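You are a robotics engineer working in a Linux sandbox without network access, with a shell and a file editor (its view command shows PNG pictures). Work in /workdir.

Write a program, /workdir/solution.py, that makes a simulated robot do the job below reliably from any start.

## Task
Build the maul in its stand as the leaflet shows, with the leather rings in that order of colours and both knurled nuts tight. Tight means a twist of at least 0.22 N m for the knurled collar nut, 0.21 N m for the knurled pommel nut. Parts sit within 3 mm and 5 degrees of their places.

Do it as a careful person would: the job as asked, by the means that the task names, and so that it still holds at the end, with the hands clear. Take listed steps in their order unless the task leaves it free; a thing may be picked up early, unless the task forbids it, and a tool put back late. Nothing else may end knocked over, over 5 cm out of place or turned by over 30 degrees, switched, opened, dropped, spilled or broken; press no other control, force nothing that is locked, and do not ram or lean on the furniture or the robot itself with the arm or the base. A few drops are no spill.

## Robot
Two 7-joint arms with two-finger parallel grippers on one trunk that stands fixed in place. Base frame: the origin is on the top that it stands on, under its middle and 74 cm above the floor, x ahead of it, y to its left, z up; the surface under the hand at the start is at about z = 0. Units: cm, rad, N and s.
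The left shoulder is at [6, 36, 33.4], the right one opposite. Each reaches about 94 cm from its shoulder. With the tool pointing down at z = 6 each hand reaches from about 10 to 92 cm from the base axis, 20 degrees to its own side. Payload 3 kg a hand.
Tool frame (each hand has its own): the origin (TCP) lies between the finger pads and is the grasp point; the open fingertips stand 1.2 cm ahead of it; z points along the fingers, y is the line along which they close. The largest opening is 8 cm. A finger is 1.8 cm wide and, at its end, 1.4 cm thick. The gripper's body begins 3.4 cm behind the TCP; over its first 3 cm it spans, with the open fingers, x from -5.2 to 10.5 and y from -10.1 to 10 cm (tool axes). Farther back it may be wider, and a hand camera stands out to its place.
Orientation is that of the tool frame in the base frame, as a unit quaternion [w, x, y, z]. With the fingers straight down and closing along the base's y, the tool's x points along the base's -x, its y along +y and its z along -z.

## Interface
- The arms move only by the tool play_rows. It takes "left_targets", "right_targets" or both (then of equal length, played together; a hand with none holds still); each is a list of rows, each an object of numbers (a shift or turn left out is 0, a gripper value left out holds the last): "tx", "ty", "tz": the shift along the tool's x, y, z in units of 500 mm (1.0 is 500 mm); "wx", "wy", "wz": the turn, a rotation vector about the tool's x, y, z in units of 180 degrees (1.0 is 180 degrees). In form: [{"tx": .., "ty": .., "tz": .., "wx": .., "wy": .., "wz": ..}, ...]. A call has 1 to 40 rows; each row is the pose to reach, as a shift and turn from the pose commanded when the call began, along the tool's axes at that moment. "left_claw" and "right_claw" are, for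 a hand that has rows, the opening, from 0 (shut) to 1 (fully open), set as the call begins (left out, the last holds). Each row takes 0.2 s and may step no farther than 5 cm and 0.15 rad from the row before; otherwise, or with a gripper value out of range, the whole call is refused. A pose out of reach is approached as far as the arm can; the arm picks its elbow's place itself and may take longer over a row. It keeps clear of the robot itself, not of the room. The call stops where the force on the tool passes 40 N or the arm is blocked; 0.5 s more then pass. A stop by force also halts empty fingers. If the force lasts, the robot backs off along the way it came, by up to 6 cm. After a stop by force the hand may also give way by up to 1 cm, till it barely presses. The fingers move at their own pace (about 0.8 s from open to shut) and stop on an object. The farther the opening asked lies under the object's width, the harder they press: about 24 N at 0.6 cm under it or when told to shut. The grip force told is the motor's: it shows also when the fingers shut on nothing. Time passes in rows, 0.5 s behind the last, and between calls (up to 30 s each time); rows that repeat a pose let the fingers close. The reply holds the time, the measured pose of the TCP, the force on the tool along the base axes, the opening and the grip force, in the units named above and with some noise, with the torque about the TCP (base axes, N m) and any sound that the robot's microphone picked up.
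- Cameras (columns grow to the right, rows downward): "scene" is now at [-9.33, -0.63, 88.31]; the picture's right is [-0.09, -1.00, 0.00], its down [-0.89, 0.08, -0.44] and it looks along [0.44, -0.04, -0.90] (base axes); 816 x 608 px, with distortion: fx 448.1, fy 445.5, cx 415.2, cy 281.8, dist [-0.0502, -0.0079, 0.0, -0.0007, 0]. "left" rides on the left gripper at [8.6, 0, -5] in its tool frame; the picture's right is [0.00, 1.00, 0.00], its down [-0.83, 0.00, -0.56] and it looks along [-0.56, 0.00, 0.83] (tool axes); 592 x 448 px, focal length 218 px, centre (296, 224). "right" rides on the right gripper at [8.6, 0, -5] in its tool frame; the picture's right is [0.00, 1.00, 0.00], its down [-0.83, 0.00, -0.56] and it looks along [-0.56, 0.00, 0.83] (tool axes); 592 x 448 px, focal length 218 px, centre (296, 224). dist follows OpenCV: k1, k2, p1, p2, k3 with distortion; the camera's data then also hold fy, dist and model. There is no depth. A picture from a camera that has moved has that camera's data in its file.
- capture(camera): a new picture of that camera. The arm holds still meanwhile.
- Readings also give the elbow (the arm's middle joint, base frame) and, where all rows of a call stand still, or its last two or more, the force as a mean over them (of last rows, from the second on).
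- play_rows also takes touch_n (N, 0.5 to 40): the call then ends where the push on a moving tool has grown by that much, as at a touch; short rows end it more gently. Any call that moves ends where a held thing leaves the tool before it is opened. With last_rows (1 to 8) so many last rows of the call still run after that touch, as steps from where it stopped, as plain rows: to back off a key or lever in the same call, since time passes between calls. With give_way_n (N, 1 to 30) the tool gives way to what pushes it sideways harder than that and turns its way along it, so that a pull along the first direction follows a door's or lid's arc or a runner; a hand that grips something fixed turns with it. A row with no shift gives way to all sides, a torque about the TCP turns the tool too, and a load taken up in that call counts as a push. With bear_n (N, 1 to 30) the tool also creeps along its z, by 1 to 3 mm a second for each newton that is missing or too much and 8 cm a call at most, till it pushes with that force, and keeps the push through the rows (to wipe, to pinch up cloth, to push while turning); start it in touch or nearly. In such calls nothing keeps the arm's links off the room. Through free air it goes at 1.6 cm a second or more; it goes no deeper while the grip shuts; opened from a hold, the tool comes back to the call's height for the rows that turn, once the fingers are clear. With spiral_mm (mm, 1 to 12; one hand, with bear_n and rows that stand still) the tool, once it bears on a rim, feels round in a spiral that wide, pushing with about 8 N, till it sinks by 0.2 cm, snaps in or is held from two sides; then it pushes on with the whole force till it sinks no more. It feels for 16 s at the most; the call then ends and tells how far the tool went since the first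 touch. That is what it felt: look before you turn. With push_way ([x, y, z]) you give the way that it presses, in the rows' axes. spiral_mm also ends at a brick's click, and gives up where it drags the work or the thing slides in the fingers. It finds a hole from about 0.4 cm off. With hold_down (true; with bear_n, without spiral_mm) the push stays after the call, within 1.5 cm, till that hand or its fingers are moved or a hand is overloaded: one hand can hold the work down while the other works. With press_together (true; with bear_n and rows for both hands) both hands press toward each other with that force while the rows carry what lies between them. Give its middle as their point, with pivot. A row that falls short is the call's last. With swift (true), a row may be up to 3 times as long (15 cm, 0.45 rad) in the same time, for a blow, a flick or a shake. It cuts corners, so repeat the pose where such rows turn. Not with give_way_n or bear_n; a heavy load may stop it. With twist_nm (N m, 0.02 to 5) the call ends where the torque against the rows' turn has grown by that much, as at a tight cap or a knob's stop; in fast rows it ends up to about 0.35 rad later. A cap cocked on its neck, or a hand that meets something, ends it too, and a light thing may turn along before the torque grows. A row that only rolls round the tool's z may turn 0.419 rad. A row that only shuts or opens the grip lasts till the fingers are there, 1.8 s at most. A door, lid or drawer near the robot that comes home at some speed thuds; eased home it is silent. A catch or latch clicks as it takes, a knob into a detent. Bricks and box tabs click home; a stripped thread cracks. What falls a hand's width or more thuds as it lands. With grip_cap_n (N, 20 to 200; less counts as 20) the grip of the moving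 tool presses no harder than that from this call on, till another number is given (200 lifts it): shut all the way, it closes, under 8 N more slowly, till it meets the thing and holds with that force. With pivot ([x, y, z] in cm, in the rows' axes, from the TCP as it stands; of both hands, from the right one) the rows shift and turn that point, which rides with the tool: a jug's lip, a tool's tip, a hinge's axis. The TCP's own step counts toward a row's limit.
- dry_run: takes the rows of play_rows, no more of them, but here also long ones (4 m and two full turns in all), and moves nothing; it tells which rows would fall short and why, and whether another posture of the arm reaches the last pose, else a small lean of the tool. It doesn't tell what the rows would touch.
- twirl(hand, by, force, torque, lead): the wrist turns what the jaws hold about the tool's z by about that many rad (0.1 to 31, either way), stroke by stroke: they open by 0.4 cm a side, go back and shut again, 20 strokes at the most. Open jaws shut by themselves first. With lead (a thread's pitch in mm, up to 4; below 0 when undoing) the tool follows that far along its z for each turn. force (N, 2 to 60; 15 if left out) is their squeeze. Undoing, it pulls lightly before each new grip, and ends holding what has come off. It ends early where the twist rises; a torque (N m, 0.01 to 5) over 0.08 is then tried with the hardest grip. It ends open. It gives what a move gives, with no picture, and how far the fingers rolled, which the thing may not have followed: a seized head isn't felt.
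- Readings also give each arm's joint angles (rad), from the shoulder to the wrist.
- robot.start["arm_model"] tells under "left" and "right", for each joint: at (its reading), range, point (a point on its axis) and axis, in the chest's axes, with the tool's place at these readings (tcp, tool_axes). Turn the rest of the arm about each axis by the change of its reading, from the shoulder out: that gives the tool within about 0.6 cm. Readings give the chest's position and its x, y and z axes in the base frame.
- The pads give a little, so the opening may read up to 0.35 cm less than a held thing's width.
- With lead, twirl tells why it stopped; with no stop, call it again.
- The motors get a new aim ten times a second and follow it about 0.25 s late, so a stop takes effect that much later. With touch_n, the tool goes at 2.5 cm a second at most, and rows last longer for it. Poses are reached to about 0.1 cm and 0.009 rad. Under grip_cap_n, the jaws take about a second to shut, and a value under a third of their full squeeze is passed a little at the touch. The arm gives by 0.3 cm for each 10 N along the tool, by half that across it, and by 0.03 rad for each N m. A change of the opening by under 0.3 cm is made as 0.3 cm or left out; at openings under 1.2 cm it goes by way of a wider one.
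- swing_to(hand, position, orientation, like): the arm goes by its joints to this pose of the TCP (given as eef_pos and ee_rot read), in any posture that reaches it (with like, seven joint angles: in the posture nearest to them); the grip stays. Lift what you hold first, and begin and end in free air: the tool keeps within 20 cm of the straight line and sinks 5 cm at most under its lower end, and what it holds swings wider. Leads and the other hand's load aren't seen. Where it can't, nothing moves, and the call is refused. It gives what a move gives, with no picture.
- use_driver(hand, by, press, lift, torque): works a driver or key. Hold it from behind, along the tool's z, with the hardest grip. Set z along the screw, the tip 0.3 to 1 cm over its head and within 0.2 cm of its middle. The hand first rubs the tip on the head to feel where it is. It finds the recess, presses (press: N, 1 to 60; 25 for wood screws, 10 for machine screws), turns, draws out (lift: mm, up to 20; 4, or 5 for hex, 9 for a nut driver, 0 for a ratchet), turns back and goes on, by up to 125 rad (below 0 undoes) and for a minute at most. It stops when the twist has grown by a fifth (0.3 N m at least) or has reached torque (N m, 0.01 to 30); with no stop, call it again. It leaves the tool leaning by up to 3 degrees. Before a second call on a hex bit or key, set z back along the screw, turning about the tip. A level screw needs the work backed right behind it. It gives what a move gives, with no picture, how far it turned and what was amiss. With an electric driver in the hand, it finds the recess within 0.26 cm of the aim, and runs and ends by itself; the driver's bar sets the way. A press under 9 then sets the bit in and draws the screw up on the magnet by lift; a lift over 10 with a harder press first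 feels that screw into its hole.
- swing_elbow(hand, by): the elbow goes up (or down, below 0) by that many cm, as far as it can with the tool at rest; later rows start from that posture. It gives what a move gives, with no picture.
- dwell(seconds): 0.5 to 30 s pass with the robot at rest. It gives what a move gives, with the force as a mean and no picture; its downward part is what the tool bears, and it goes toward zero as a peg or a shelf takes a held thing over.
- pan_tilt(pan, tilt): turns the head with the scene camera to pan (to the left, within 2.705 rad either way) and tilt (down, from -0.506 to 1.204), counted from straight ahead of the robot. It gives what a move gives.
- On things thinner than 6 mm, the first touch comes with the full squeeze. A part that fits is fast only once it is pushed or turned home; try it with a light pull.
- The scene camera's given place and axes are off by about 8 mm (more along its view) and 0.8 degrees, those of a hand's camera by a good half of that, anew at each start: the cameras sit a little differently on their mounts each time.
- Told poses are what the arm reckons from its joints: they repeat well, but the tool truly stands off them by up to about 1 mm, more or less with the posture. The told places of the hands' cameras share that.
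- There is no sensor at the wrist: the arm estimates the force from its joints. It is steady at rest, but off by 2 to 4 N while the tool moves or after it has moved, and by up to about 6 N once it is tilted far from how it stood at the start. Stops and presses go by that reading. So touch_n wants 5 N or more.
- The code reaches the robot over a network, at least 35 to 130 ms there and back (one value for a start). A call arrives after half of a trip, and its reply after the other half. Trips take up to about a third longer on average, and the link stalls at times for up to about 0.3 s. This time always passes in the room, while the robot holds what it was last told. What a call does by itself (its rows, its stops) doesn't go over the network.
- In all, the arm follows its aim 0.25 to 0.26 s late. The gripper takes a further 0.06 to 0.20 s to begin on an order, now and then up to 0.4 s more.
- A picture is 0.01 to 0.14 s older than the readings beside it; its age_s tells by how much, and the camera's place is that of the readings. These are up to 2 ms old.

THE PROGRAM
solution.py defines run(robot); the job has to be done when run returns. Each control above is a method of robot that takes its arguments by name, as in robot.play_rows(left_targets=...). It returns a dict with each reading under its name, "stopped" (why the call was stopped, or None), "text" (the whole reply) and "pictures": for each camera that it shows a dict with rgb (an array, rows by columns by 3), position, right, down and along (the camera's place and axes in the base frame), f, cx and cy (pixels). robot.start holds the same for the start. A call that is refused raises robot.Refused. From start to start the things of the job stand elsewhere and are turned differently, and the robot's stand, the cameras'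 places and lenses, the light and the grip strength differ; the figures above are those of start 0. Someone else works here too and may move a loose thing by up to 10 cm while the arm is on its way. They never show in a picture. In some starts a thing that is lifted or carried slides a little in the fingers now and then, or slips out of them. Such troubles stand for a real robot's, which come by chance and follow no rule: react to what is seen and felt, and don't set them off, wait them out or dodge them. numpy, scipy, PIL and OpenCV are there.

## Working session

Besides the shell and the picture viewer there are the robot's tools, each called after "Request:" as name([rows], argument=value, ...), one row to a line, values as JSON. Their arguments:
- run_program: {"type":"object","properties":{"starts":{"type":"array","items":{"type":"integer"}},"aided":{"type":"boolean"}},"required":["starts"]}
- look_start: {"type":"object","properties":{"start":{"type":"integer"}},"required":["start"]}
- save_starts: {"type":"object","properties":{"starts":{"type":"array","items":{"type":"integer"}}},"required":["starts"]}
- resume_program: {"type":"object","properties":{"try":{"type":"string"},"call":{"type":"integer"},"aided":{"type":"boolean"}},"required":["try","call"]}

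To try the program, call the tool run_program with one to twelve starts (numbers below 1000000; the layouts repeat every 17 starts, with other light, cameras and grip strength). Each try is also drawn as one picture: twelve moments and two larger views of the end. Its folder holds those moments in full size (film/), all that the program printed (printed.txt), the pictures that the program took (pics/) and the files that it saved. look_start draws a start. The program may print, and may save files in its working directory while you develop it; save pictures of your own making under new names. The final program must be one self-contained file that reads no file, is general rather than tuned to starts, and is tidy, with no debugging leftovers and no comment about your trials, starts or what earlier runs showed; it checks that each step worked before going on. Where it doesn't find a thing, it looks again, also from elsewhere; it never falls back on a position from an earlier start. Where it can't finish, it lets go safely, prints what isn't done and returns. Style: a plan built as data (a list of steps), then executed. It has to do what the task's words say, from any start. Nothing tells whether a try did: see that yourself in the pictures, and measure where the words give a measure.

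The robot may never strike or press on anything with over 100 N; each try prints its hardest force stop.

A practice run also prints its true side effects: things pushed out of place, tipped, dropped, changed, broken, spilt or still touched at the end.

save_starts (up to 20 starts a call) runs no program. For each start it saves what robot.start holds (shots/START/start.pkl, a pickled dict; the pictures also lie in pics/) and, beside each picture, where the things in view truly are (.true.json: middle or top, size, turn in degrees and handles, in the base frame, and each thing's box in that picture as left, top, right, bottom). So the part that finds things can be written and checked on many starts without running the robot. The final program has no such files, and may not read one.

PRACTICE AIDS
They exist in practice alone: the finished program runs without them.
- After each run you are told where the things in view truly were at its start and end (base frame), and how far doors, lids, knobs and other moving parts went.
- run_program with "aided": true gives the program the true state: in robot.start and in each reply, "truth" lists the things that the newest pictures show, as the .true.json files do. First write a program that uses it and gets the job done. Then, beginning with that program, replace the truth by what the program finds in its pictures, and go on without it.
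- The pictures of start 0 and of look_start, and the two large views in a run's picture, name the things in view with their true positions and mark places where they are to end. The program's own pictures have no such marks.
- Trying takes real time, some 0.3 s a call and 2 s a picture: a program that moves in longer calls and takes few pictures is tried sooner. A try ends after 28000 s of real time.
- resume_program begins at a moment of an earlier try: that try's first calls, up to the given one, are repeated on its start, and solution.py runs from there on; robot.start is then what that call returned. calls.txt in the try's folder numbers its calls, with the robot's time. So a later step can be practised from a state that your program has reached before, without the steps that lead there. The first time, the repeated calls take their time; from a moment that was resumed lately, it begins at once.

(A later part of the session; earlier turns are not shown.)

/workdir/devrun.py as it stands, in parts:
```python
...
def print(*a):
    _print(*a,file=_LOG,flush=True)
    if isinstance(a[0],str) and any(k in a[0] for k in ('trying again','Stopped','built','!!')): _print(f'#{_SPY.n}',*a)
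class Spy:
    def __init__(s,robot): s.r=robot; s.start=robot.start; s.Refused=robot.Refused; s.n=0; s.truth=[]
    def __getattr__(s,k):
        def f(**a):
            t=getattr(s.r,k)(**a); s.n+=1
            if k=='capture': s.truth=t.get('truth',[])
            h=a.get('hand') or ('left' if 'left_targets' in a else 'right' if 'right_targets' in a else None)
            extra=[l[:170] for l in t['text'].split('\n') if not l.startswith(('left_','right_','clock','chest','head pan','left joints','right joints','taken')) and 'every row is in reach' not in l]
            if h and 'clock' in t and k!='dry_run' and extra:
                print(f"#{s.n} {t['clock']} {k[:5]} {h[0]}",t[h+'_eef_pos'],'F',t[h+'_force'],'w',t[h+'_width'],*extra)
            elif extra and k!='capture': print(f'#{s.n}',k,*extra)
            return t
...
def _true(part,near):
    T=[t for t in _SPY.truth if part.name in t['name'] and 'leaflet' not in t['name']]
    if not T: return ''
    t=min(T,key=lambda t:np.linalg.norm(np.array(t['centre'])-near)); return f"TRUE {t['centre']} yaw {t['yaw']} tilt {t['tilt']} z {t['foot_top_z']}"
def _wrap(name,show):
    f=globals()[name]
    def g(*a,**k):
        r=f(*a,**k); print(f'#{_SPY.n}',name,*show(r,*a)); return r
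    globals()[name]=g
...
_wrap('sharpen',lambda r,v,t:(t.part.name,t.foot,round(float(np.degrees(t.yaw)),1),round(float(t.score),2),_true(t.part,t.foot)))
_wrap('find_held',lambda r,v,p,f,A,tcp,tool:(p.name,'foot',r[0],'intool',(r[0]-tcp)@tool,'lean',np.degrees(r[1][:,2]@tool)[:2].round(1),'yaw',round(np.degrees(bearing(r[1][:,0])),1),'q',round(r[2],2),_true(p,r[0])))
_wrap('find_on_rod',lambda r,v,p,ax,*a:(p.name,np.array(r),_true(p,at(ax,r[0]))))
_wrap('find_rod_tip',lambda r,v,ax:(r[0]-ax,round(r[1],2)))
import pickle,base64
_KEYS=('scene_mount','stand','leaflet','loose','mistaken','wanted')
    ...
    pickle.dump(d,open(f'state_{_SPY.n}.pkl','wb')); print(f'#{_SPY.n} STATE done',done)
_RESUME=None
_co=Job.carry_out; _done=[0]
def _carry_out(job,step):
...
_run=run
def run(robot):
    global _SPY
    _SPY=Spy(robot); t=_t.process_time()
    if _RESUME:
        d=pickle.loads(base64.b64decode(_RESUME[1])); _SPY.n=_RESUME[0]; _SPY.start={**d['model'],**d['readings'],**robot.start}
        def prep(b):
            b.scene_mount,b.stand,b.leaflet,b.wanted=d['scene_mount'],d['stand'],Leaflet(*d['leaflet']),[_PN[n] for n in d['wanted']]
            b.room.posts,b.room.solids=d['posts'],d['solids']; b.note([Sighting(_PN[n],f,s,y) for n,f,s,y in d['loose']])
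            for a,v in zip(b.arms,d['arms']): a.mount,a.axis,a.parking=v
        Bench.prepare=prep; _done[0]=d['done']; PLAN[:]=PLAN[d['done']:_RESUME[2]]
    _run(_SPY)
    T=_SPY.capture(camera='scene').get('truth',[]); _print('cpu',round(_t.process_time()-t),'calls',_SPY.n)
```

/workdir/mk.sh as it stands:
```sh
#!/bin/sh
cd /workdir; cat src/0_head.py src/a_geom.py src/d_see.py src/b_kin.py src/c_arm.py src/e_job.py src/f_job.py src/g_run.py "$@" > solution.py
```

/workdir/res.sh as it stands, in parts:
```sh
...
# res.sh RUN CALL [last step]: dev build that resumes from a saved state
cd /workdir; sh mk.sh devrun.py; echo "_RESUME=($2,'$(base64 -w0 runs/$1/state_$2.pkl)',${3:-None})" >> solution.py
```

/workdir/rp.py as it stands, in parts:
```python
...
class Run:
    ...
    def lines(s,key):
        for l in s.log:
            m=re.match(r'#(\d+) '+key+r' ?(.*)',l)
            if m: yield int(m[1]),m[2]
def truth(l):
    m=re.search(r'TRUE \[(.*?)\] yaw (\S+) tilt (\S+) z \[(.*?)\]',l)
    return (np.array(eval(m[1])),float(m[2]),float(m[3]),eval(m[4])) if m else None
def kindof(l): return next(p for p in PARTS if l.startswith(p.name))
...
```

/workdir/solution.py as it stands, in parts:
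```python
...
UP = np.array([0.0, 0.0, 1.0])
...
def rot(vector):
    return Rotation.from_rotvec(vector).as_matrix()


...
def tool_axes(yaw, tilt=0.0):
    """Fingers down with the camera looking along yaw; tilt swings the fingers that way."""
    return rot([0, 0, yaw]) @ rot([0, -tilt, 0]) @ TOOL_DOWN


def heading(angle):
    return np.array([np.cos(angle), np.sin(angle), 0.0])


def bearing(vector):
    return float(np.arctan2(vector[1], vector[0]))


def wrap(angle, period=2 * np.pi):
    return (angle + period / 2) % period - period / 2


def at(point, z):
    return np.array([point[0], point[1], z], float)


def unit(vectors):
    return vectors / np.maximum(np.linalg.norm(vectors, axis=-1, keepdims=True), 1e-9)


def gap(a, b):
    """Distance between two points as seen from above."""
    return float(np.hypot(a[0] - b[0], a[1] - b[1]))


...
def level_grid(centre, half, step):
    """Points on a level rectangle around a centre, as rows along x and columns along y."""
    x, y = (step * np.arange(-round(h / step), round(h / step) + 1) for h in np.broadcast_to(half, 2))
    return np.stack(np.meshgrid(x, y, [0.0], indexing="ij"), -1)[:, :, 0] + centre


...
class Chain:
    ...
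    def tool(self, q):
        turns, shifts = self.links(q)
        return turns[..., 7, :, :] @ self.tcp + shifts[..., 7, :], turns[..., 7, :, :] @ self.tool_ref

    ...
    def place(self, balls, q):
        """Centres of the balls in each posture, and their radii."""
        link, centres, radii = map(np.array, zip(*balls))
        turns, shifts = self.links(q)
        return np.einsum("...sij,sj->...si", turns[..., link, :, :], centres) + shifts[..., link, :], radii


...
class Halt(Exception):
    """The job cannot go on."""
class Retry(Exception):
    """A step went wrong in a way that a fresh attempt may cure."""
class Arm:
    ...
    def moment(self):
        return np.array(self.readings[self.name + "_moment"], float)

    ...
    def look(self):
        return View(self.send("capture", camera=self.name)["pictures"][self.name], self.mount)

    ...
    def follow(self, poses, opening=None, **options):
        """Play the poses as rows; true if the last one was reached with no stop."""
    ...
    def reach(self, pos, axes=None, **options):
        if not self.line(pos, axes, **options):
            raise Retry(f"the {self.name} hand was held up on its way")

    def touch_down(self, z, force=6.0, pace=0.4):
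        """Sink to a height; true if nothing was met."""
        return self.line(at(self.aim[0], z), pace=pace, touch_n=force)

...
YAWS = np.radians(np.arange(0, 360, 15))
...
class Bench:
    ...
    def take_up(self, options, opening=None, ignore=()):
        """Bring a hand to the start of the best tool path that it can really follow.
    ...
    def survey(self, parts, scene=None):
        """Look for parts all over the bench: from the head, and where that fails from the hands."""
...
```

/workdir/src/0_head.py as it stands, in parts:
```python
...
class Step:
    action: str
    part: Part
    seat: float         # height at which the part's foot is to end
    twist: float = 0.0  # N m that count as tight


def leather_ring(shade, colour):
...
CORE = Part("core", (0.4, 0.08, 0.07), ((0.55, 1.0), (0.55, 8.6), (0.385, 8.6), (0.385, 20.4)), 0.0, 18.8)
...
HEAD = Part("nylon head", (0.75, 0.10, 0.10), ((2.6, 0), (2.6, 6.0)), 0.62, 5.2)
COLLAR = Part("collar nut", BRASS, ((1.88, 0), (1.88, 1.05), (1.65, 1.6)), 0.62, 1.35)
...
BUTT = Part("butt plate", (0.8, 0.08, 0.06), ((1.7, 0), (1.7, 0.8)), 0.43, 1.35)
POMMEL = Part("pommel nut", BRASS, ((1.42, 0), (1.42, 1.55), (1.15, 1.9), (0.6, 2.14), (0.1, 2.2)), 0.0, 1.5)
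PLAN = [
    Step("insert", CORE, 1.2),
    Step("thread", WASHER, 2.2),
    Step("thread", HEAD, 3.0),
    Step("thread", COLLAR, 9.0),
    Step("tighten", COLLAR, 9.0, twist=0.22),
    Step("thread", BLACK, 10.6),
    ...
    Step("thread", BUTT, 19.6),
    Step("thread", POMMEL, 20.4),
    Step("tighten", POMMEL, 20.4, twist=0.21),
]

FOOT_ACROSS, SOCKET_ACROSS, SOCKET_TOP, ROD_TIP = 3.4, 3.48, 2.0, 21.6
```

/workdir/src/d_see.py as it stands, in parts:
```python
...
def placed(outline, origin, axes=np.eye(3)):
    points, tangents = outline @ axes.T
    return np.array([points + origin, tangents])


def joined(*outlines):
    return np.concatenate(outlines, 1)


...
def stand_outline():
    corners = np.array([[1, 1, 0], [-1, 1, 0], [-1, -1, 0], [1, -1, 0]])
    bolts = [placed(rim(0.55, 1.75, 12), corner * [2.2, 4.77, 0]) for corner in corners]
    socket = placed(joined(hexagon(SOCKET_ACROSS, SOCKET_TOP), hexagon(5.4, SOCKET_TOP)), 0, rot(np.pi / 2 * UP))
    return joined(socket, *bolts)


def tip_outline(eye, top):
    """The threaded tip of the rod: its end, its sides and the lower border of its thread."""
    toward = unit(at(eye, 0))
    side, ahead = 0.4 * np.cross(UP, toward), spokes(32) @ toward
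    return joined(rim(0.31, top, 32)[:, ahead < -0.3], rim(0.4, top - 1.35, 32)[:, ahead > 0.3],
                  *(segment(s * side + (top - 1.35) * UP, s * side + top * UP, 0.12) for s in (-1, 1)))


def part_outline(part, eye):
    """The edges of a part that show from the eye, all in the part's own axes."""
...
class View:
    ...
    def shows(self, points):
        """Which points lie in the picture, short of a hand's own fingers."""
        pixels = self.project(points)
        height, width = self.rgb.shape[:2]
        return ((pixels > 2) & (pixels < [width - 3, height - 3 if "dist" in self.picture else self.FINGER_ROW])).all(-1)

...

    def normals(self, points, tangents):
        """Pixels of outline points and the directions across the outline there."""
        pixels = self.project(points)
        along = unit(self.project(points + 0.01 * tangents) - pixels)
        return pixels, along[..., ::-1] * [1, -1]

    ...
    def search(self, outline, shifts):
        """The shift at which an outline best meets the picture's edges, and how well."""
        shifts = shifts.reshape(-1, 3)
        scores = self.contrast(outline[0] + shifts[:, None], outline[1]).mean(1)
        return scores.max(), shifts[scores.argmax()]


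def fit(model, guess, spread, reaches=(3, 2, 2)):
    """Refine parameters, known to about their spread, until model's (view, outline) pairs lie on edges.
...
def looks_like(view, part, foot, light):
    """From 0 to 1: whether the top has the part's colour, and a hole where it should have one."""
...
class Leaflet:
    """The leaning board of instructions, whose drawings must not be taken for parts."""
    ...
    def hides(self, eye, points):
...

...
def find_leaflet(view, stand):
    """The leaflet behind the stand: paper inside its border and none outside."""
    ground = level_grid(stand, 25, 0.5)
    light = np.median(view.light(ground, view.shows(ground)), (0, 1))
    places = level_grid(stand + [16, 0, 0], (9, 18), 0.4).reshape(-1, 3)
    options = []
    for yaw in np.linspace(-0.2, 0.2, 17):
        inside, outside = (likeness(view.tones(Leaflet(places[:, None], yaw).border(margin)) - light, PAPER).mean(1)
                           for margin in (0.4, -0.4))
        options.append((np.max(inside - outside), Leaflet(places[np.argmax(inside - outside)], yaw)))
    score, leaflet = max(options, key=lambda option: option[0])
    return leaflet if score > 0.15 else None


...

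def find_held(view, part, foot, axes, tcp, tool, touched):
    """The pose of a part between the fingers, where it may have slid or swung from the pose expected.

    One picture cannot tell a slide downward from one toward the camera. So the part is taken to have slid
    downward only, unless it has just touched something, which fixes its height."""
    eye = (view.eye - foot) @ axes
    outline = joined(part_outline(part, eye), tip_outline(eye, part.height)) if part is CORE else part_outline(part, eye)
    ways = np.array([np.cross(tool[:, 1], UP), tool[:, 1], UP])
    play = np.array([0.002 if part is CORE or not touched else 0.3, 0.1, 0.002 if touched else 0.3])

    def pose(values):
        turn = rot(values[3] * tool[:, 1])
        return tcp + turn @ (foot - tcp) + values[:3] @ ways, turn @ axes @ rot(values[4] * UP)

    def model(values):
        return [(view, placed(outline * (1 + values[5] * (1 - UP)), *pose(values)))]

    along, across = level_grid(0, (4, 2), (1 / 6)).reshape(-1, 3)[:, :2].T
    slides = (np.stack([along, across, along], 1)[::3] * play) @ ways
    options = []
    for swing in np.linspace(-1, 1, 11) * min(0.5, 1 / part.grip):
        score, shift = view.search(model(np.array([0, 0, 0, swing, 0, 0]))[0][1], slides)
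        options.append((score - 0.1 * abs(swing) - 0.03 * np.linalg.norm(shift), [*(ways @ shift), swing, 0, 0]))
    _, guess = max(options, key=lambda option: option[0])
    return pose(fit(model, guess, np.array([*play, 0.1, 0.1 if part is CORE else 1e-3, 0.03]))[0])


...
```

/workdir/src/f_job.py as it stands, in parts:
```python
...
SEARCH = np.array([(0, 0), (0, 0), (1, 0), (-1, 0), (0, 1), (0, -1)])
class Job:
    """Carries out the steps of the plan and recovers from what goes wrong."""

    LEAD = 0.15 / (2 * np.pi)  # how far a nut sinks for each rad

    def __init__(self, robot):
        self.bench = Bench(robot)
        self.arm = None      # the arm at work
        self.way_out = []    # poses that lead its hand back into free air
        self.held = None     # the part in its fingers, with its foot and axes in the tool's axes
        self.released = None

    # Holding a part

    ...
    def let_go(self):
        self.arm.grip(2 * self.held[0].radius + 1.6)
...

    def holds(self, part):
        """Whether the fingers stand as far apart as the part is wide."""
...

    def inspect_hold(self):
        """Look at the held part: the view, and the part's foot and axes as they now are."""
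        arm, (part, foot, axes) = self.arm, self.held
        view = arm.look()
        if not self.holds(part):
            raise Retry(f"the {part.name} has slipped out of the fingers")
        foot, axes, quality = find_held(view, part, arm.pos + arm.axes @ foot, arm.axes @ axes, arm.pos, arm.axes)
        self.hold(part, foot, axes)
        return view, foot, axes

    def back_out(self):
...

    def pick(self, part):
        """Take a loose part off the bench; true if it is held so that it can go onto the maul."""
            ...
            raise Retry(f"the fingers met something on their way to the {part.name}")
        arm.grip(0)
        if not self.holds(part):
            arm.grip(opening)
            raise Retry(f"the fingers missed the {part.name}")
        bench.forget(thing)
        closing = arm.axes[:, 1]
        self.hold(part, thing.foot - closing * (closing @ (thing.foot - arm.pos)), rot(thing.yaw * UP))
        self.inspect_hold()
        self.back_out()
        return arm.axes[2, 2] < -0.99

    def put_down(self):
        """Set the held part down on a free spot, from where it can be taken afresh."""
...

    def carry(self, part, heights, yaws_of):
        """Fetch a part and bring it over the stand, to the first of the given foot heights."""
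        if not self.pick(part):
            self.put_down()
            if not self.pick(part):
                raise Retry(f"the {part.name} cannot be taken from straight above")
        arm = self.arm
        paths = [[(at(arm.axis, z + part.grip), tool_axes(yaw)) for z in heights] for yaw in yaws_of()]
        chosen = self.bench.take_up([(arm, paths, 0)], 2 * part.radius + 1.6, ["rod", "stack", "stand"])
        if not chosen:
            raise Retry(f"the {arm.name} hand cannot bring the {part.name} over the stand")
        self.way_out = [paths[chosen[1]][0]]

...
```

```bash
cd /workdir && python3 - <<'E'
s=open('src/d_see.py').read()
a=s.index('def find_held(')
s=s[:a]+'''def find_held(view, part, foot, axes, tcp, tool, standing):
    """The pose of a part between the fingers, where it may have slid or swung from the pose expected.

    One picture cannot tell a slide downward from one toward the camera. So a part that still stands on the
    bench is taken to have slid level, and a lifted one downward."""
    eye = (view.eye - foot) @ axes
    outline = part_outline(part, eye)
    play = np.array([0.3, 0.1, 0.002] if standing else [0.002, 0.1, 0.3])
    if part is CORE:
        outline, play[:2] = joined(outline, tip_outline(eye, part.height)), 0.002
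    ways = np.array([np.cross(tool[:, 1], UP), tool[:, 1], UP])

    def pose(values):
        turn = rot(values[3] * tool[:, 1])
        return tcp + turn @ (foot - tcp) + values[:3] @ ways, turn @ axes @ rot(values[4] * UP)

    def model(values):
        return [(view, placed(outline * (1 + values[5] * (1 - UP)), *pose(values)))]

    slides = (level_grid(0, (4, 2), 0.25).reshape(-1, 3)[:, [0, 1, 0]] * play) @ ways
    options = []
    for swing in np.linspace(-1, 1, 11) * min(0.5, 1 / part.grip):
        score, shift = view.search(model(np.array([0, 0, 0, swing, 0, 0]))[0][1], slides)
        options.append((score - 0.1 * abs(swing) - 0.03 * np.linalg.norm(shift), [*(ways @ shift), swing, 0, 0]))
    _, guess = max(options, key=lambda option: option[0])
    return pose(fit(model, guess, np.array([*play, 0.1, 0.1 if part is CORE else 1e-3, 0.03]))[0])


def find_axis(view, outline, axis):
    """Where an outline that belongs on the maul's axis shows, close to where it is expected."""
    _, shift = view.search(placed(outline, axis), level_grid(0, 0.27, 0.03))
    found, _ = fit(lambda values: [(view, placed(outline, at(values, 0)))], (axis + shift)[:2], np.full(2, 0.03), [1.5])
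    return at(found, 0)


def find_gap(view, nut, base, seat):
    """The gap between a nut on the rod and its seat on the part beneath it; None if they do not show."""
    below = placed(part_outline(base, view.eye - seat + base.height * UP), -base.height * UP)
    x, y, z = below[0].T
    shown = (z > -3) & (np.hypot(x, y) > base.hole + 0.1) & (below[0] @ unit(at(view.eye - seat, 0)) > -0.5)
    below = placed(below[:, shown], seat)
    _, shift = view.search(below, level_grid(0, 0.24, 0.04) + np.linspace(-0.2, 0.2, 9)[:, None, None, None] * UP)
    above = placed(part_outline(nut, view.eye - seat - 0.5 * UP), seat)
    _, lift = view.search(placed(above, shift), np.arange(-0.1, 1.5, 0.04)[:, None] * UP)

    def model(values):
        return [(view, placed(joined(below, placed(above, values[3] * UP)), values[:3]))]

    found, quality = fit(model, [*shift, lift[2]], np.array([0.1, 0.1, 0.1, 0.3]), (2, 1.5))
    return found[3] - CHAMFER if quality > 0.45 else None


def sits_at(view, part, foot, leaflet):
    """Whether a view from above shows a part at a place on the maul's axis, by its far edge and its colour."""
    eye = view.eye - foot
    if part is CORE:
        tip = tip_outline(eye, part.height)
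        seated, proud = (view.search(placed(tip, foot + z * UP), level_grid(0, 0.2, 0.04))[0] for z in (0, 0.8))
        print("sits", seated, proud)
        return seated > max(proud, 0.5)
    outline = part_outline(part, eye)
    far = (outline[0] @ unit(at(eye, 0)) < 0.2 * part.radius) & (outline[0, :, 2] > part.height / 2)
    beside_rod = np.abs(outline[0] @ unit(np.cross(UP, eye))) > 0.65
    edge, shift = view.search(placed(outline[:, far & beside_rod], foot), level_grid(0, 0.2, 0.04))
    print("sits", edge, looks_like(view, part, foot + shift, view.daylight(foot, leaflet)))
    return edge > 0.55 and looks_like(view, part, foot + shift, view.daylight(foot, leaflet)) > 0.4
'''
s=s.replace('''    def normals(self, points, tangents):''','''    def daylight(self, centre, leaflet=None):
        """The same for the whole bench around a place."""
        grid = level_grid(at(centre, 0), 25, 0.5)
        return np.median(self.light(grid, self.shows(grid) & ~(leaflet and leaflet.hides(self.eye, grid))), (0, 1))

    def normals(self, points, tangents):''').replace('''~(leaflet and leaflet.hides(self.eye, grid))), (0, 1))''','''~hidden), (0, 1))''').replace('''        return np.median(self.light(grid, self.shows(grid) & ~hidden)''','''        hidden = leaflet.hides(self.eye, grid) if leaflet else np.False_
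        return np.median(self.light(grid, self.shows(grid) & ~hidden)''')
s=s.replace('''    ground = level_grid(stand, 25, 0.5)
    light = np.median(view.light(ground, view.shows(ground)), (0, 1))
    places''','''    light = view.daylight(stand)
    places''')
open('src/d_see.py','w').write(s)

s=open('src/0_head.py').read()
s=s.replace('''    twist: float = 0.0  # N m that count as tight
''','''    twist: float = 0.0  # N m that count as tight
    pitch: float = 0.0
''')
s=s.replace('Step("thread", COLLAR, 9.0)','Step("thread", COLLAR, 10.05)').replace('twist=0.22)','twist=0.22, pitch=0.175)')
s=s.replace('Step("thread", POMMEL, 20.4)','Step("thread", POMMEL, 21.05)').replace('twist=0.21)','twist=0.21, pitch=0.125)')
s=s.replace('FOOT_ACROSS, SOCKET_ACROSS, SOCKET_TOP, ROD_TIP = 3.4, 3.48, 2.0, 21.6','FOOT_ACROSS, SOCKET_ACROSS, SOCKET_TOP, ROD_TIP, CHAMFER = 3.4, 3.48, 2.0, 21.6, 0.035')
open('src/0_head.py','w').write(s)

s=open('src/f_job.py').read()
s=s.replace('''    LEAD = 0.15 / (2 * np.pi)  # how far a nut sinks for each rad

''','')
s=s.replace("        self.released = None\n","        self.offered = None  # the last step whose part got as far as the stand\n")
s=s.replace("def inspect_hold(self):","def inspect_hold(self, standing=False):")
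s=s.replace("foot, axes, quality = find_held(view, part, arm.pos + arm.axes @ foot, arm.axes @ axes, arm.pos, arm.axes)","foot, axes = find_held(view, part, arm.pos + arm.axes @ foot, arm.axes @ axes, arm.pos, arm.axes, standing)")
s=s.replace("        self.inspect_hold()\n        self.back_out()","        self.inspect_hold(standing=True)\n        self.back_out()")
a=s.index('    def carry(self')
s=s[:a]+'''    def carry(self, step, heights, yaws_of):
        """Fetch a step's part and bring it over the stand, to the first of the given foot heights."""
        part = step.part
        if not self.pick(part):
            self.put_down()
            if not self.pick(part):
                raise Retry(f"the {part.name} cannot be taken from straight above")
        arm, yaws, self.offered = self.arm, yaws_of(), step
        paths = [[(at(arm.axis, z + part.grip), tool_axes(yaw)) for z in heights] for yaw in yaws]
        facing_leaflet = np.maximum(np.cos(yaws), 0)
        chosen = self.bench.take_up([(arm, paths, -facing_leaflet)], 2 * part.radius + 1.6, ["rod", "stack", "stand"])
        if not chosen:
            raise Retry(f"the {arm.name} hand cannot bring the {part.name} over the stand")
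        self.way_out = [paths[chosen[1]][0]]

    def lower(self, target, lowest, force):
        """Bring the held part's foot to a target and sink it toward a height; the height that it reaches."""
        arm = self.arm
        arm.reach(target - arm.axes @ self.held[1])
        arm.touch_down(arm.aim[0][2] - target[2] + lowest, force)
        return (arm.pos + arm.axes @ self.held[1])[2]

    def release(self, step):
        self.let_go()
        self.bench.room.posts["rod"] = (*self.bench.stand[:2], 0.7, ROD_TIP + 1.7 * (step.part is POMMEL))
        self.way_out = [(at(self.arm.pos, 26.5), self.arm.aim[1])]
        self.back_out()
        if not sits_at(self.arm.look(), step.part, at(self.arm.axis, step.seat), self.bench.leaflet):
            raise Retry(f"the {step.part.name} is not seen in its place")

    def is_done(self, step):
        """Whether a part that was last held near the stand is in its place after all, as seen from two sides."""
        for side in (np.pi / 2, -np.pi / 2):
            yaws = side + np.linspace(-1.2, 1.2, 9)
            options = [(arm, [[(at(arm.axis, 27.5), tool_axes(yaw))] for yaw in yaws], 0) for arm in self.bench.hands]
            arm, _ = self.bench.take_up(options) or (None, None)
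            if arm and sits_at(arm.look(), step.part, at(arm.axis, step.seat), self.bench.leaflet):
                return True
        self.offered = None
        return False

    # The steps

    def insert(self, step):
        """Stand the core's hexagonal foot in the socket."""
        def askew(axes):
            return wrap(bearing(axes[:, 0]) - np.pi / 2, np.pi / 3)

        self.carry(step, (11, 6, step.seat), lambda: np.arange(6) * np.pi / 3 - askew(tool_axes(0) @ self.held[2]))
        arm = self.arm
        view, foot, axes = self.inspect_hold()
        socket = find_axis(view, stand_outline(), arm.axis)
        for nudge in 0.09 * SEARCH:
            above = at(socket[:2] + nudge, SOCKET_TOP + 0.9)
            turn = rot(np.cross(axes[:, 2], UP) - askew(axes) * UP)
            arm.reach(above + turn @ (arm.aim[0] - foot), turn @ arm.aim[1])
            self.inspect_hold()
            if self.lower(above, step.seat - 0.3, 6) < step.seat + 0.35:
                return self.release(step)
            arm.reach(arm.aim[0] + 1.2 * UP)
            _, foot, axes = self.inspect_hold()
        raise Retry("the core's foot does not enter the socket")

    def thread(self, step):
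        """Pass a part over the tip of the rod, as far down as the hand can follow, and let it go."""
        part = step.part
        hover = ROD_TIP + 1.0 + (part.grip + 5) * part.radius / (8.6 - part.radius)
        lowest = max(step.seat - 0.2, ROD_TIP - 2.3 - part.grip)
        self.carry(step, (hover, ROD_TIP, lowest), lambda: YAWS)
        arm = self.arm
        for nudge in 0.17 * SEARCH:
            view, foot, axes = self.inspect_hold()
            if axes[2, 2] < np.cos(0.12) or gap(foot, arm.pos) > 0.6:
                raise Retry(f"the {part.name} has slid in the fingers")
            tip = find_axis(view, tip_outline(view.eye - arm.axis, ROD_TIP), arm.axis)
            if self.lower(at(tip[:2] + nudge, ROD_TIP + 0.6), lowest, 5) < max(ROD_TIP - 1, (ROD_TIP + step.seat) / 2):
                return self.release(step)
            arm.reach(*self.way_out[0])
        raise Retry(f"the {part.name} does not go over the rod")

    def tighten(self, step):
        """Run a nut down its thread in long strokes, then wring it in short ones until it holds the twist."""
        part, sideways, lead = step.part, step.part is COLLAR, step.pitch / (2 * np.pi)
        opening = 2 * part.radius + 1.3
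        base, tilt, grip, back, short = (HEAD, 0.96, 1.7, 9, 0.35) if sideways else (BUTT, 0.0, 1.5, 0, 1.2)

        def pose(arm, yaw, turn=0.0, out=0.0, rise=0.0):
            return at(arm.axis - out * heading(yaw), step.seat + grip + rise - turn * lead), tool_axes(yaw - turn, tilt)

        for span in (2.4, 1.6, 1.0) if sideways else (4.0, 2.4):
            options = [(arm, [[pose(arm, yaw, 0, out, 3.5) for out in (back, back / 2, 0)]
                              + [pose(arm, yaw, turn) for turn in np.linspace(0, span, 9)] for yaw in YAWS], 0)
                       for arm in self.bench.hands]
            chosen = self.bench.take_up(options, opening, ["rod", "stack"])
            if chosen:
                break
        else:
            raise Retry(f"no hand can get at the {part.name} on the rod")
        self.arm, yaw = arm, _ = chosen[0], YAWS[chosen[1]]
        arm.grip(opening)
        self.way_out = [arm.aim, pose(arm, yaw, rise=3.5)]

        def turn_left():
            """How far the nut has yet to be turned to its seat, as seen."""
            arm.reach(*self.way_out[-1])
            height = find_gap(arm.look(), part, base, at(arm.axis, step.seat))
            if height is None:
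                raise Retry(f"the {part.name} is not seen on the rod")
            arm.reach(*pose(arm, yaw), pace=1.5)
            return height / lead

        def stroke(turn):
            """Grip, turn clockwise, open and come back; the twist that the nut held at the end of the turn."""
            arm.grip(0)
            gripped = self.holds(part)
            turns = np.linspace(0, turn, int(np.ceil(turn / (0.14 if sideways else 0.35))) + 1)
            if gripped:
                arm.follow([pose(arm, yaw, t) for t in [*turns[1:], turn]], twist_nm=0.9)
            loaded = arm.moment[2]
            dbg = arm.pos - arm.axis, arm.width, arm.readings[arm.name + "_grip_force"]
            arm.grip(opening)
            if not gripped:
                raise Retry(f"the fingers missed the {part.name}")
            twist = loaded - arm.moment[2]
            print("stroke", round(turn, 2), "twist", round(twist, 2), *dbg)
            reached = wrap(yaw - bearing(arm.axes[:, 1]) + np.pi / 2 - turn / 2) + turn / 2
            arm.follow([pose(arm, yaw, t) for t in [*turns[turns < reached][::-1], 0.0]])
            return twist

        for _ in range(5):
            left = turn_left()
            run = 0.95 * left - 0.8
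            if left < 2 or any(stroke(run / np.ceil(run / span)) > step.twist for _ in np.arange(0, run, span)):
                break
        firm = 0
        for _ in np.arange(0, np.clip(left, 0, 4) + 2.5 + 5 * short, short):
            firm += stroke(short) > step.twist
            if firm == 2:
                break
        if turn_left() * lead > 0.1:
            raise Retry(f"the {part.name} has not come down to its seat")
        if not firm:
            print(f"The {part.name} is wrung with the hardest grip, but a twist of {step.twist} N m was not felt.")
        self.back_out()

    # Running the plan

    def recover(self):
        """Get back to free air with empty fingers."""
        self.back_out()
        if self.held and self.holds(self.held[0]):
            self.put_down()
        elif self.held:
            self.held, self.arm.load = None, []
            self.bench.survey([])

    def carry_out(self, step):
        for _ in range(8):
            try:
                self.recover()
                if self.offered is not step or not self.is_done(step):
                    getattr(self, step.action)(step)
                break
            except Retry as trouble:
                print(f"{trouble}; trying again")
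        else:
            raise Halt(f"the {step.part.name} could not be mounted")
        if step.action != "tighten":
            self.bench.wanted.remove(step.part)
        if step.part is not CORE:
            self.bench.room.posts["stack"] = (*self.bench.stand[:2], 2.7, step.seat + step.part.height)
'''
open('src/f_job.py','w').write(s)

s=open('devrun.py').read()
import re
a=s.index("_wrap('find_on_rod'"); b=s.index("import pickle,base64")
s=s[:a]+'''_wrap('sits_at',lambda r,v,p,f,lf:(p.name,f[2],r,_true(p,f)))
_wrap('find_axis',lambda r,v,o,ax:(r-ax,))
_wrap('find_gap',lambda r,v,p,b,f:(p.name,r,_true(p,f)))
'''+s[b:]
s=s.replace("lambda r,v,p,f,A,tcp,tool:","lambda r,v,p,f,A,tcp,tool,st:").replace(",'q',round(r[2],2)","")
s=s.replace("    _run(_SPY)\n","""    if _FAST(robot.start):
        PLAN[:]=[st if st.seat<10.5 else Step(st.action,st.part,st.seat+1.05) for st in PLAN if st.action!='tighten' and st.part not in (BUTT,POMMEL)]
    _run(_SPY)
""")
s=s.replace("_RESUME=None","_RESUME=None\n_FAST=lambda s:False")
s=s.replace("            if k=='capture': s.truth=t.get('truth',[])\n","""            if k=='capture':
                s.truth=t.get('truth',[])
                odd=[(x['name'],x['centre'],x['tilt']) for x in s.truth if x.get('tilt',0)>15 and 'leaflet' not in x['name']]
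                if odd and odd!=getattr(s,'odd',None): print(f'#{s.n} ODD',odd); s.odd=odd
""").replace("s.truth=[]","s.truth=[]; s.odd=None")
open('devrun.py','w').write(s)
E
sh mk.sh devrun.py; echo "_FAST=lambda s:not any('core' in t['name'] and abs(t['centre'][0]-59.9)<.3 for t in s['truth'])" >> solution.py; python3 -m pyflakes solution.py 2>/dev/null; python3 -c "import solution"; 
python3 - <<'E'
from rp import *
for name in ('040_start1','040_start2'):
    r=Run(name); lf=Leaflet(*r.state['leaflet'])
    for n,l in r.lines('find_on_rod'):
        p=kindof(l); T=truth(l); v=r.view(n)
        if v.tool[2,2]>-0.9: print(n,'gap',find_gap(v,COLLAR,HEAD,at(v.axis,9)),T[3])
        elif n<150: print(sits_at(v,p,at(v.axis,T[3][0]),lf))
    for n,l in list(r.lines('find_held core'))[:5]:
        v=r.view(n)
        if 'foot [3' in l and ' 11.' in l: print(n,(find_axis(v,stand_outline(),v.axis)-v.axis))
E
(while true; do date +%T; ps -eo pcpu,pmem,comm --sort=-pcpu | head -6; sleep 60; done > v/top.txt 2>&1 &)
```

```text
sits 0.789132 0.46389198
True
sits 0.827562 0.9023977
True
sits 0.82344013 0.98588026
True
sits 0.84103465 0.965085
True
138 gap 1.0478526615724013 (10.0, 11.7)
205 gap 0.015273041133964119 (9.0, 10.6)
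224 gap 0.008770764069560247 (9.0, 10.6)
56 [0.   0.02 0.  ]
sits 0.79050773 0.45018673
True
sits 0.8734585 0.95985097
True
189 gap 1.054008234693289 (10.0, 11.7)
516 gap 0.004684859528264015 (9.0, 10.6)
76 [-0.    0.01  0.  ]
```

Request:
run_program(starts=[1,3,4,5], aided=true)

```text
start 1: the program ran to its end; ended at 1381 s after 973 calls; force stops 0; side effects: none; picture: runs/041_start1/film.png
truly, at the start (base frame, cm): maul core middle [59.9, 31.3, 10.2], turned -16.0 degrees; wide brass washer middle [42.9, 25.7, 0.4], turned 9.0 degrees; nylon head middle [14.1, 20.8, 3.0], turned 160.0 degrees; black leather ring middle [26.9, 2.3, 0.5], turned 98.0 degrees; cream leather ring middle [27.4, 31.3, 0.5], turned -12.0 degrees; brown leather ring middle [31.0, -24.6, 0.5], turned 38.0 degrees; brown leather ring middle [26.9, -13.1, 0.5], turned 7.0 degrees; red leather ring middle [9.8, -21.8, 0.5], turned 72.0 degrees; brown leather ring middle [44.0, 0.7, 0.5], turned -72.0 degrees; brown leather ring middle [36.7, -7.0, 0.5], turned 100.0 degrees; cream leather ring middle [16.4, 7.3, 0.5], turned 80.0 degrees; black leather ring middle [41.2, -23.3, 0.5], turned 101.0 degrees; butt plate middle [28.1, 15.9, 0.4], turned 44.0 degrees; knurled collar nut middle [29.4, 24.6, 0.8], turned 118.0 degrees; knurled pommel nut middle [34.8, 16.3, 1.1], turned -174.0 degrees; maul leaflet middle [61.0, -0.6, 13.3], turned -92.0 degrees
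truly, at the end (base frame, cm): maul core middle [36.0, 4.5, 11.4], turned -92.0 degrees; nylon head middle [36.0, 4.4, 6.0], turned -6.0 degrees; black leather ring middle [36.0, 4.5, 19.1], turned 140.0 degrees; cream leather ring middle [36.0, 4.5, 18.1], turned -91.0 degrees; brown leather ring middle [36.0, 4.5, 16.1], turned 68.0 degrees; brown leather ring middle [36.0, 4.5, 14.1], turned -9.0 degrees; red leather ring middle [36.0, 4.5, 15.1], turned 13.0 degrees; brown leather ring middle [36.0, 4.5, 13.1], turned 5.0 degrees; brown leather ring middle [36.0, 4.5, 17.1], turned 131.0 degrees; cream leather ring middle [36.0, 4.5, 12.1], turned 79.0 degrees; black leather ring middle [36.0, 4.5, 11.1], turned -8.0 degrees; butt plate middle [36.0, 4.5, 20.0], turned 27.0 degrees; knurled collar nut middle [36.0, 4.5, 9.8], turned 105.0 degrees; knurled pommel nut middle [36.0, 4.5, 21.4], turned 38.0 degrees
#92 the core's foot does not enter the socket; trying again
#156 the core's foot does not enter the socket; trying again
#237 the nylon head is not where it was seen; trying again
#708 the pommel nut has slid in the fingers; trying again
#748 the pommel nut has slid in the fingers; trying again
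#796 the pommel nut has slid in the fingers; trying again
#969 The maul is built.
cpu 34 calls 973

start 3: the program ran to its end; ended at 571 s after 403 calls; force stops 0; side effects: none; picture: runs/041_start3/film.png
truly, at the start (base frame, cm): maul core middle [48.0, 28.2, 10.2], turned -66.0 degrees; wide brass washer middle [43.1, 8.9, 0.4], turned -110.0 degrees; nylon head middle [16.0, 22.0, 3.0], turned -4.0 degrees; black leather ring middle [43.3, -4.4, 0.5], turned 80.0 degrees; cream leather ring middle [27.8, -10.2, 0.5], turned -105.0 degrees; brown leather ring middle [43.2, -21.6, 0.5], turned 3.0 degrees; brown leather ring middle [31.1, -33.7, 0.5], turned 71.0 degrees; red leather ring middle [12.2, -8.8, 0.5], turned 14.0 degrees; brown leather ring middle [24.9, -3.8, 0.5], turned 69.0 degrees; brown leather ring middle [15.6, 4.4, 0.5], turned -171.0 degrees; cream leather ring middle [28.1, 5.1, 0.5], turned 71.0 degrees; black leather ring middle [42.3, 2.7, 0.5], turned 180.0 degrees; butt plate middle [19.2, 10.7, 0.4], turned -65.0 degrees; knurled collar nut middle [32.9, 16.0, 0.8], turned 140.0 degrees; knurled pommel nut middle [37.3, 22.5, 1.1], turned 149.0 degrees; maul leaflet middle [59.4, -2.8, 13.3], turned -93.0 degrees
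truly, at the end (base frame, cm): maul core middle [36.0, 4.5, 11.4], turned -90.0 degrees; nylon head middle [36.0, 4.5, 6.0], turned -5.0 degrees; black leather ring middle [36.0, 4.5, 12.1], turned -175.0 degrees; cream leather ring middle [36.0, 4.5, 13.1], turned -115.0 degrees; brown leather ring middle [36.0, 4.5, 17.1], turned -72.0 degrees; brown leather ring middle [36.0, 4.5, 14.1], turned -180.0 degrees; red leather ring middle [36.0, 4.5, 16.1], turned 29.0 degrees; brown leather ring middle [36.0, 4.5, 18.1], turned -21.0 degrees; brown leather ring middle [35.9, 4.5, 15.1], turned 159.0 degrees; cream leather ring middle [36.0, 4.6, 19.1], turned 57.0 degrees; black leather ring middle [42.3, 2.7, 0.5], turned 180.0 degrees; butt plate middle [19.2, 10.7, 0.4], turned -65.0 degrees; knurled collar nut middle [36.0, 4.5, 10.8], turned 128.0 degrees; knurled pommel nut middle [37.3, 22.5, 1.1], turned 149.0 degrees
#83 the brass washer has slipped out of the fingers; trying again
#162 the collar nut has slipped out of the fingers; trying again
#399 no hand can get at the black leather ring; trying again
#399 no hand can get at the black leather ring; trying again
#399 no hand can get at the black leather ring; trying again
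#399 no hand can get at the black leather ring; trying again
#399 no hand can get at the black leather ring; trying again
#399 no hand can get at the black leather ring; trying again
#399 no hand can get at the black leather ring; trying again
#399 no hand can get at the black leather ring; trying again
#399 Stopped: the black leather ring could not be mounted. Not done: thread black leather ring
cpu 22 calls 403

start 4: the program ran to its end; ended at 562 s after 312 calls; force stops 0; side effects: none; picture: runs/041_start4/film.png
truly, at the start (base frame, cm): maul core middle [37.3, 19.5, 10.2], turned -43.0 degrees; wide brass washer middle [27.7, -14.3, 0.4], turned -155.0 degrees; nylon head middle [24.0, 28.9, 3.0], turned -92.0 degrees; black leather ring middle [42.9, 0.9, 0.5], turned 95.0 degrees; cream leather ring middle [17.6, -16.7, 0.5], turned -14.0 degrees; brown leather ring middle [36.1, -10.3, 0.5], turned -82.0 degrees; brown leather ring middle [37.0, -3.5, 0.5], turned 8.0 degrees; red leather ring middle [24.6, 0.2, 0.5], turned -109.0 degrees; brown leather ring middle [34.6, -20.5, 0.5], turned 169.0 degrees; brown leather ring middle [36.3, -33.2, 0.5], turned -179.0 degrees; cream leather ring middle [45.0, -9.0, 0.5], turned 25.0 degrees; black leather ring middle [40.3, -27.8, 0.5], turned 176.0 degrees; butt plate middle [45.5, 29.2, 0.4], turned 20.0 degrees; knurled collar nut middle [23.3, 13.5, 0.8], turned -74.0 degrees; knurled pommel nut middle [39.4, 30.4, 1.1], turned -118.0 degrees; maul leaflet middle [59.0, -5.0, 13.3], turned -89.0 degrees
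truly, at the end (base frame, cm): maul core middle [36.0, 4.5, 11.4], turned -29.0 degrees; wide brass washer middle [27.7, -14.3, 0.4], turned -155.0 degrees; nylon head middle [24.0, 28.9, 3.0], turned -92.0 degrees; black leather ring middle [42.9, 0.9, 0.5], turned 95.0 degrees; cream leather ring middle [17.6, -16.7, 0.5], turned -14.0 degrees; brown leather ring middle [36.1, -10.3, 0.5], turned -82.0 degrees; brown leather ring middle [37.0, -3.5, 0.5], turned 8.0 degrees; red leather ring middle [24.6, 0.2, 0.5], turned -109.0 degrees; brown leather ring middle [34.6, -20.5, 0.5], turned 169.0 degrees; brown leather ring middle [36.3, -33.2, 0.5], turned -179.0 degrees; cream leather ring middle [45.0, -9.0, 0.5], turned 25.0 degrees; black leather ring middle [40.3, -27.8, 0.5], turned 176.0 degrees; butt plate middle [45.5, 29.2, 0.4], turned 20.0 degrees; knurled collar nut middle [23.3, 13.5, 0.8], turned -74.0 degrees; knurled pommel nut middle [39.4, 30.4, 1.1], turned -118.0 degrees
#64 the core is not seen in its place; trying again
#103 no core is to be seen; trying again
#137 no core is to be seen; trying again
#171 no core is to be seen; trying again
#205 no core is to be seen; trying again
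#239 no core is to be seen; trying again
#273 no core is to be seen; trying again
#307 no core is to be seen; trying again
#307 Stopped: the core could not be mounted. Not done: insert core, thread brass washer, thread nylon head, thread collar nut, thread black leather ring, thread cream leather ring, thread brown leather ring, thread brown leather ring, thread red leather ring, thread brown leather ring, thread brown leather ring, thread cream leather ring, thread black leather ring
cpu 39 calls 312

start 5: the program ran to its end; ended at 522 s after 399 calls; force stops 0; side effects: none; picture: runs/041_start5/film.png
truly, at the start (base frame, cm): maul core middle [32.1, 26.7, 10.2], turned -22.0 degrees; wide brass washer middle [41.1, 31.3, 0.4], turned 178.0 degrees; nylon head middle [36.9, 16.3, 3.0], turned -54.0 degrees; black leather ring middle [25.7, -32.3, 0.5], turned -27.0 degrees; cream leather ring middle [23.1, 0.3, 0.5], turned -66.0 degrees; brown leather ring middle [28.5, -23.4, 0.5], turned -74.0 degrees; brown leather ring middle [39.7, -19.5, 0.5], turned 178.0 degrees; red leather ring middle [47.4, -31.0, 0.5], turned 44.0 degrees; brown leather ring middle [15.2, -8.0, 0.5], turned 152.0 degrees; brown leather ring middle [29.2, 17.6, 0.5], turned -50.0 degrees; cream leather ring middle [38.7, -12.4, 0.5], turned -123.0 degrees; black leather ring middle [45.4, -1.0, 0.5], turned -141.0 degrees; butt plate middle [26.6, -10.2, 0.4], turned -128.0 degrees; knurled collar nut middle [38.9, 23.9, 0.8], turned 103.0 degrees; knurled pommel nut middle [43.0, 6.3, 1.1], turned -91.0 degrees; maul leaflet middle [61.2, 1.0, 13.3], turned -88.0 degrees
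truly, at the end (base frame, cm): maul core middle [36.0, 4.5, 11.4], turned -30.0 degrees; nylon head middle [36.0, 4.5, 6.0], turned -93.0 degrees; black leather ring middle [36.0, 4.4, 20.1], turned -87.0 degrees; cream leather ring middle [36.0, 4.5, 13.1], turned 13.0 degrees; brown leather ring middle [36.0, 4.5, 17.1], turned -45.0 degrees; brown leather ring middle [36.0, 4.5, 14.1], turned -173.0 degrees; red leather ring middle [36.0, 4.5, 16.1], turned 37.0 degrees; brown leather ring middle [36.0, 4.5, 15.1], turned 133.0 degrees; brown leather ring middle [36.0, 4.5, 18.1], turned -49.0 degrees; cream leather ring middle [36.0, 4.5, 19.1], turned -93.0 degrees; black leather ring middle [36.0, 4.5, 12.1], turned -69.0 degrees; butt plate middle [26.6, -10.2, 0.4], turned -128.0 degrees; knurled collar nut middle [36.0, 4.5, 10.8], turned 73.0 degrees; knurled pommel nut middle [43.0, 6.3, 1.1], turned -91.0 degrees
#80 the brass washer has slipped out of the fingers; trying again
#395 The maul is built.
cpu 15 calls 399
```

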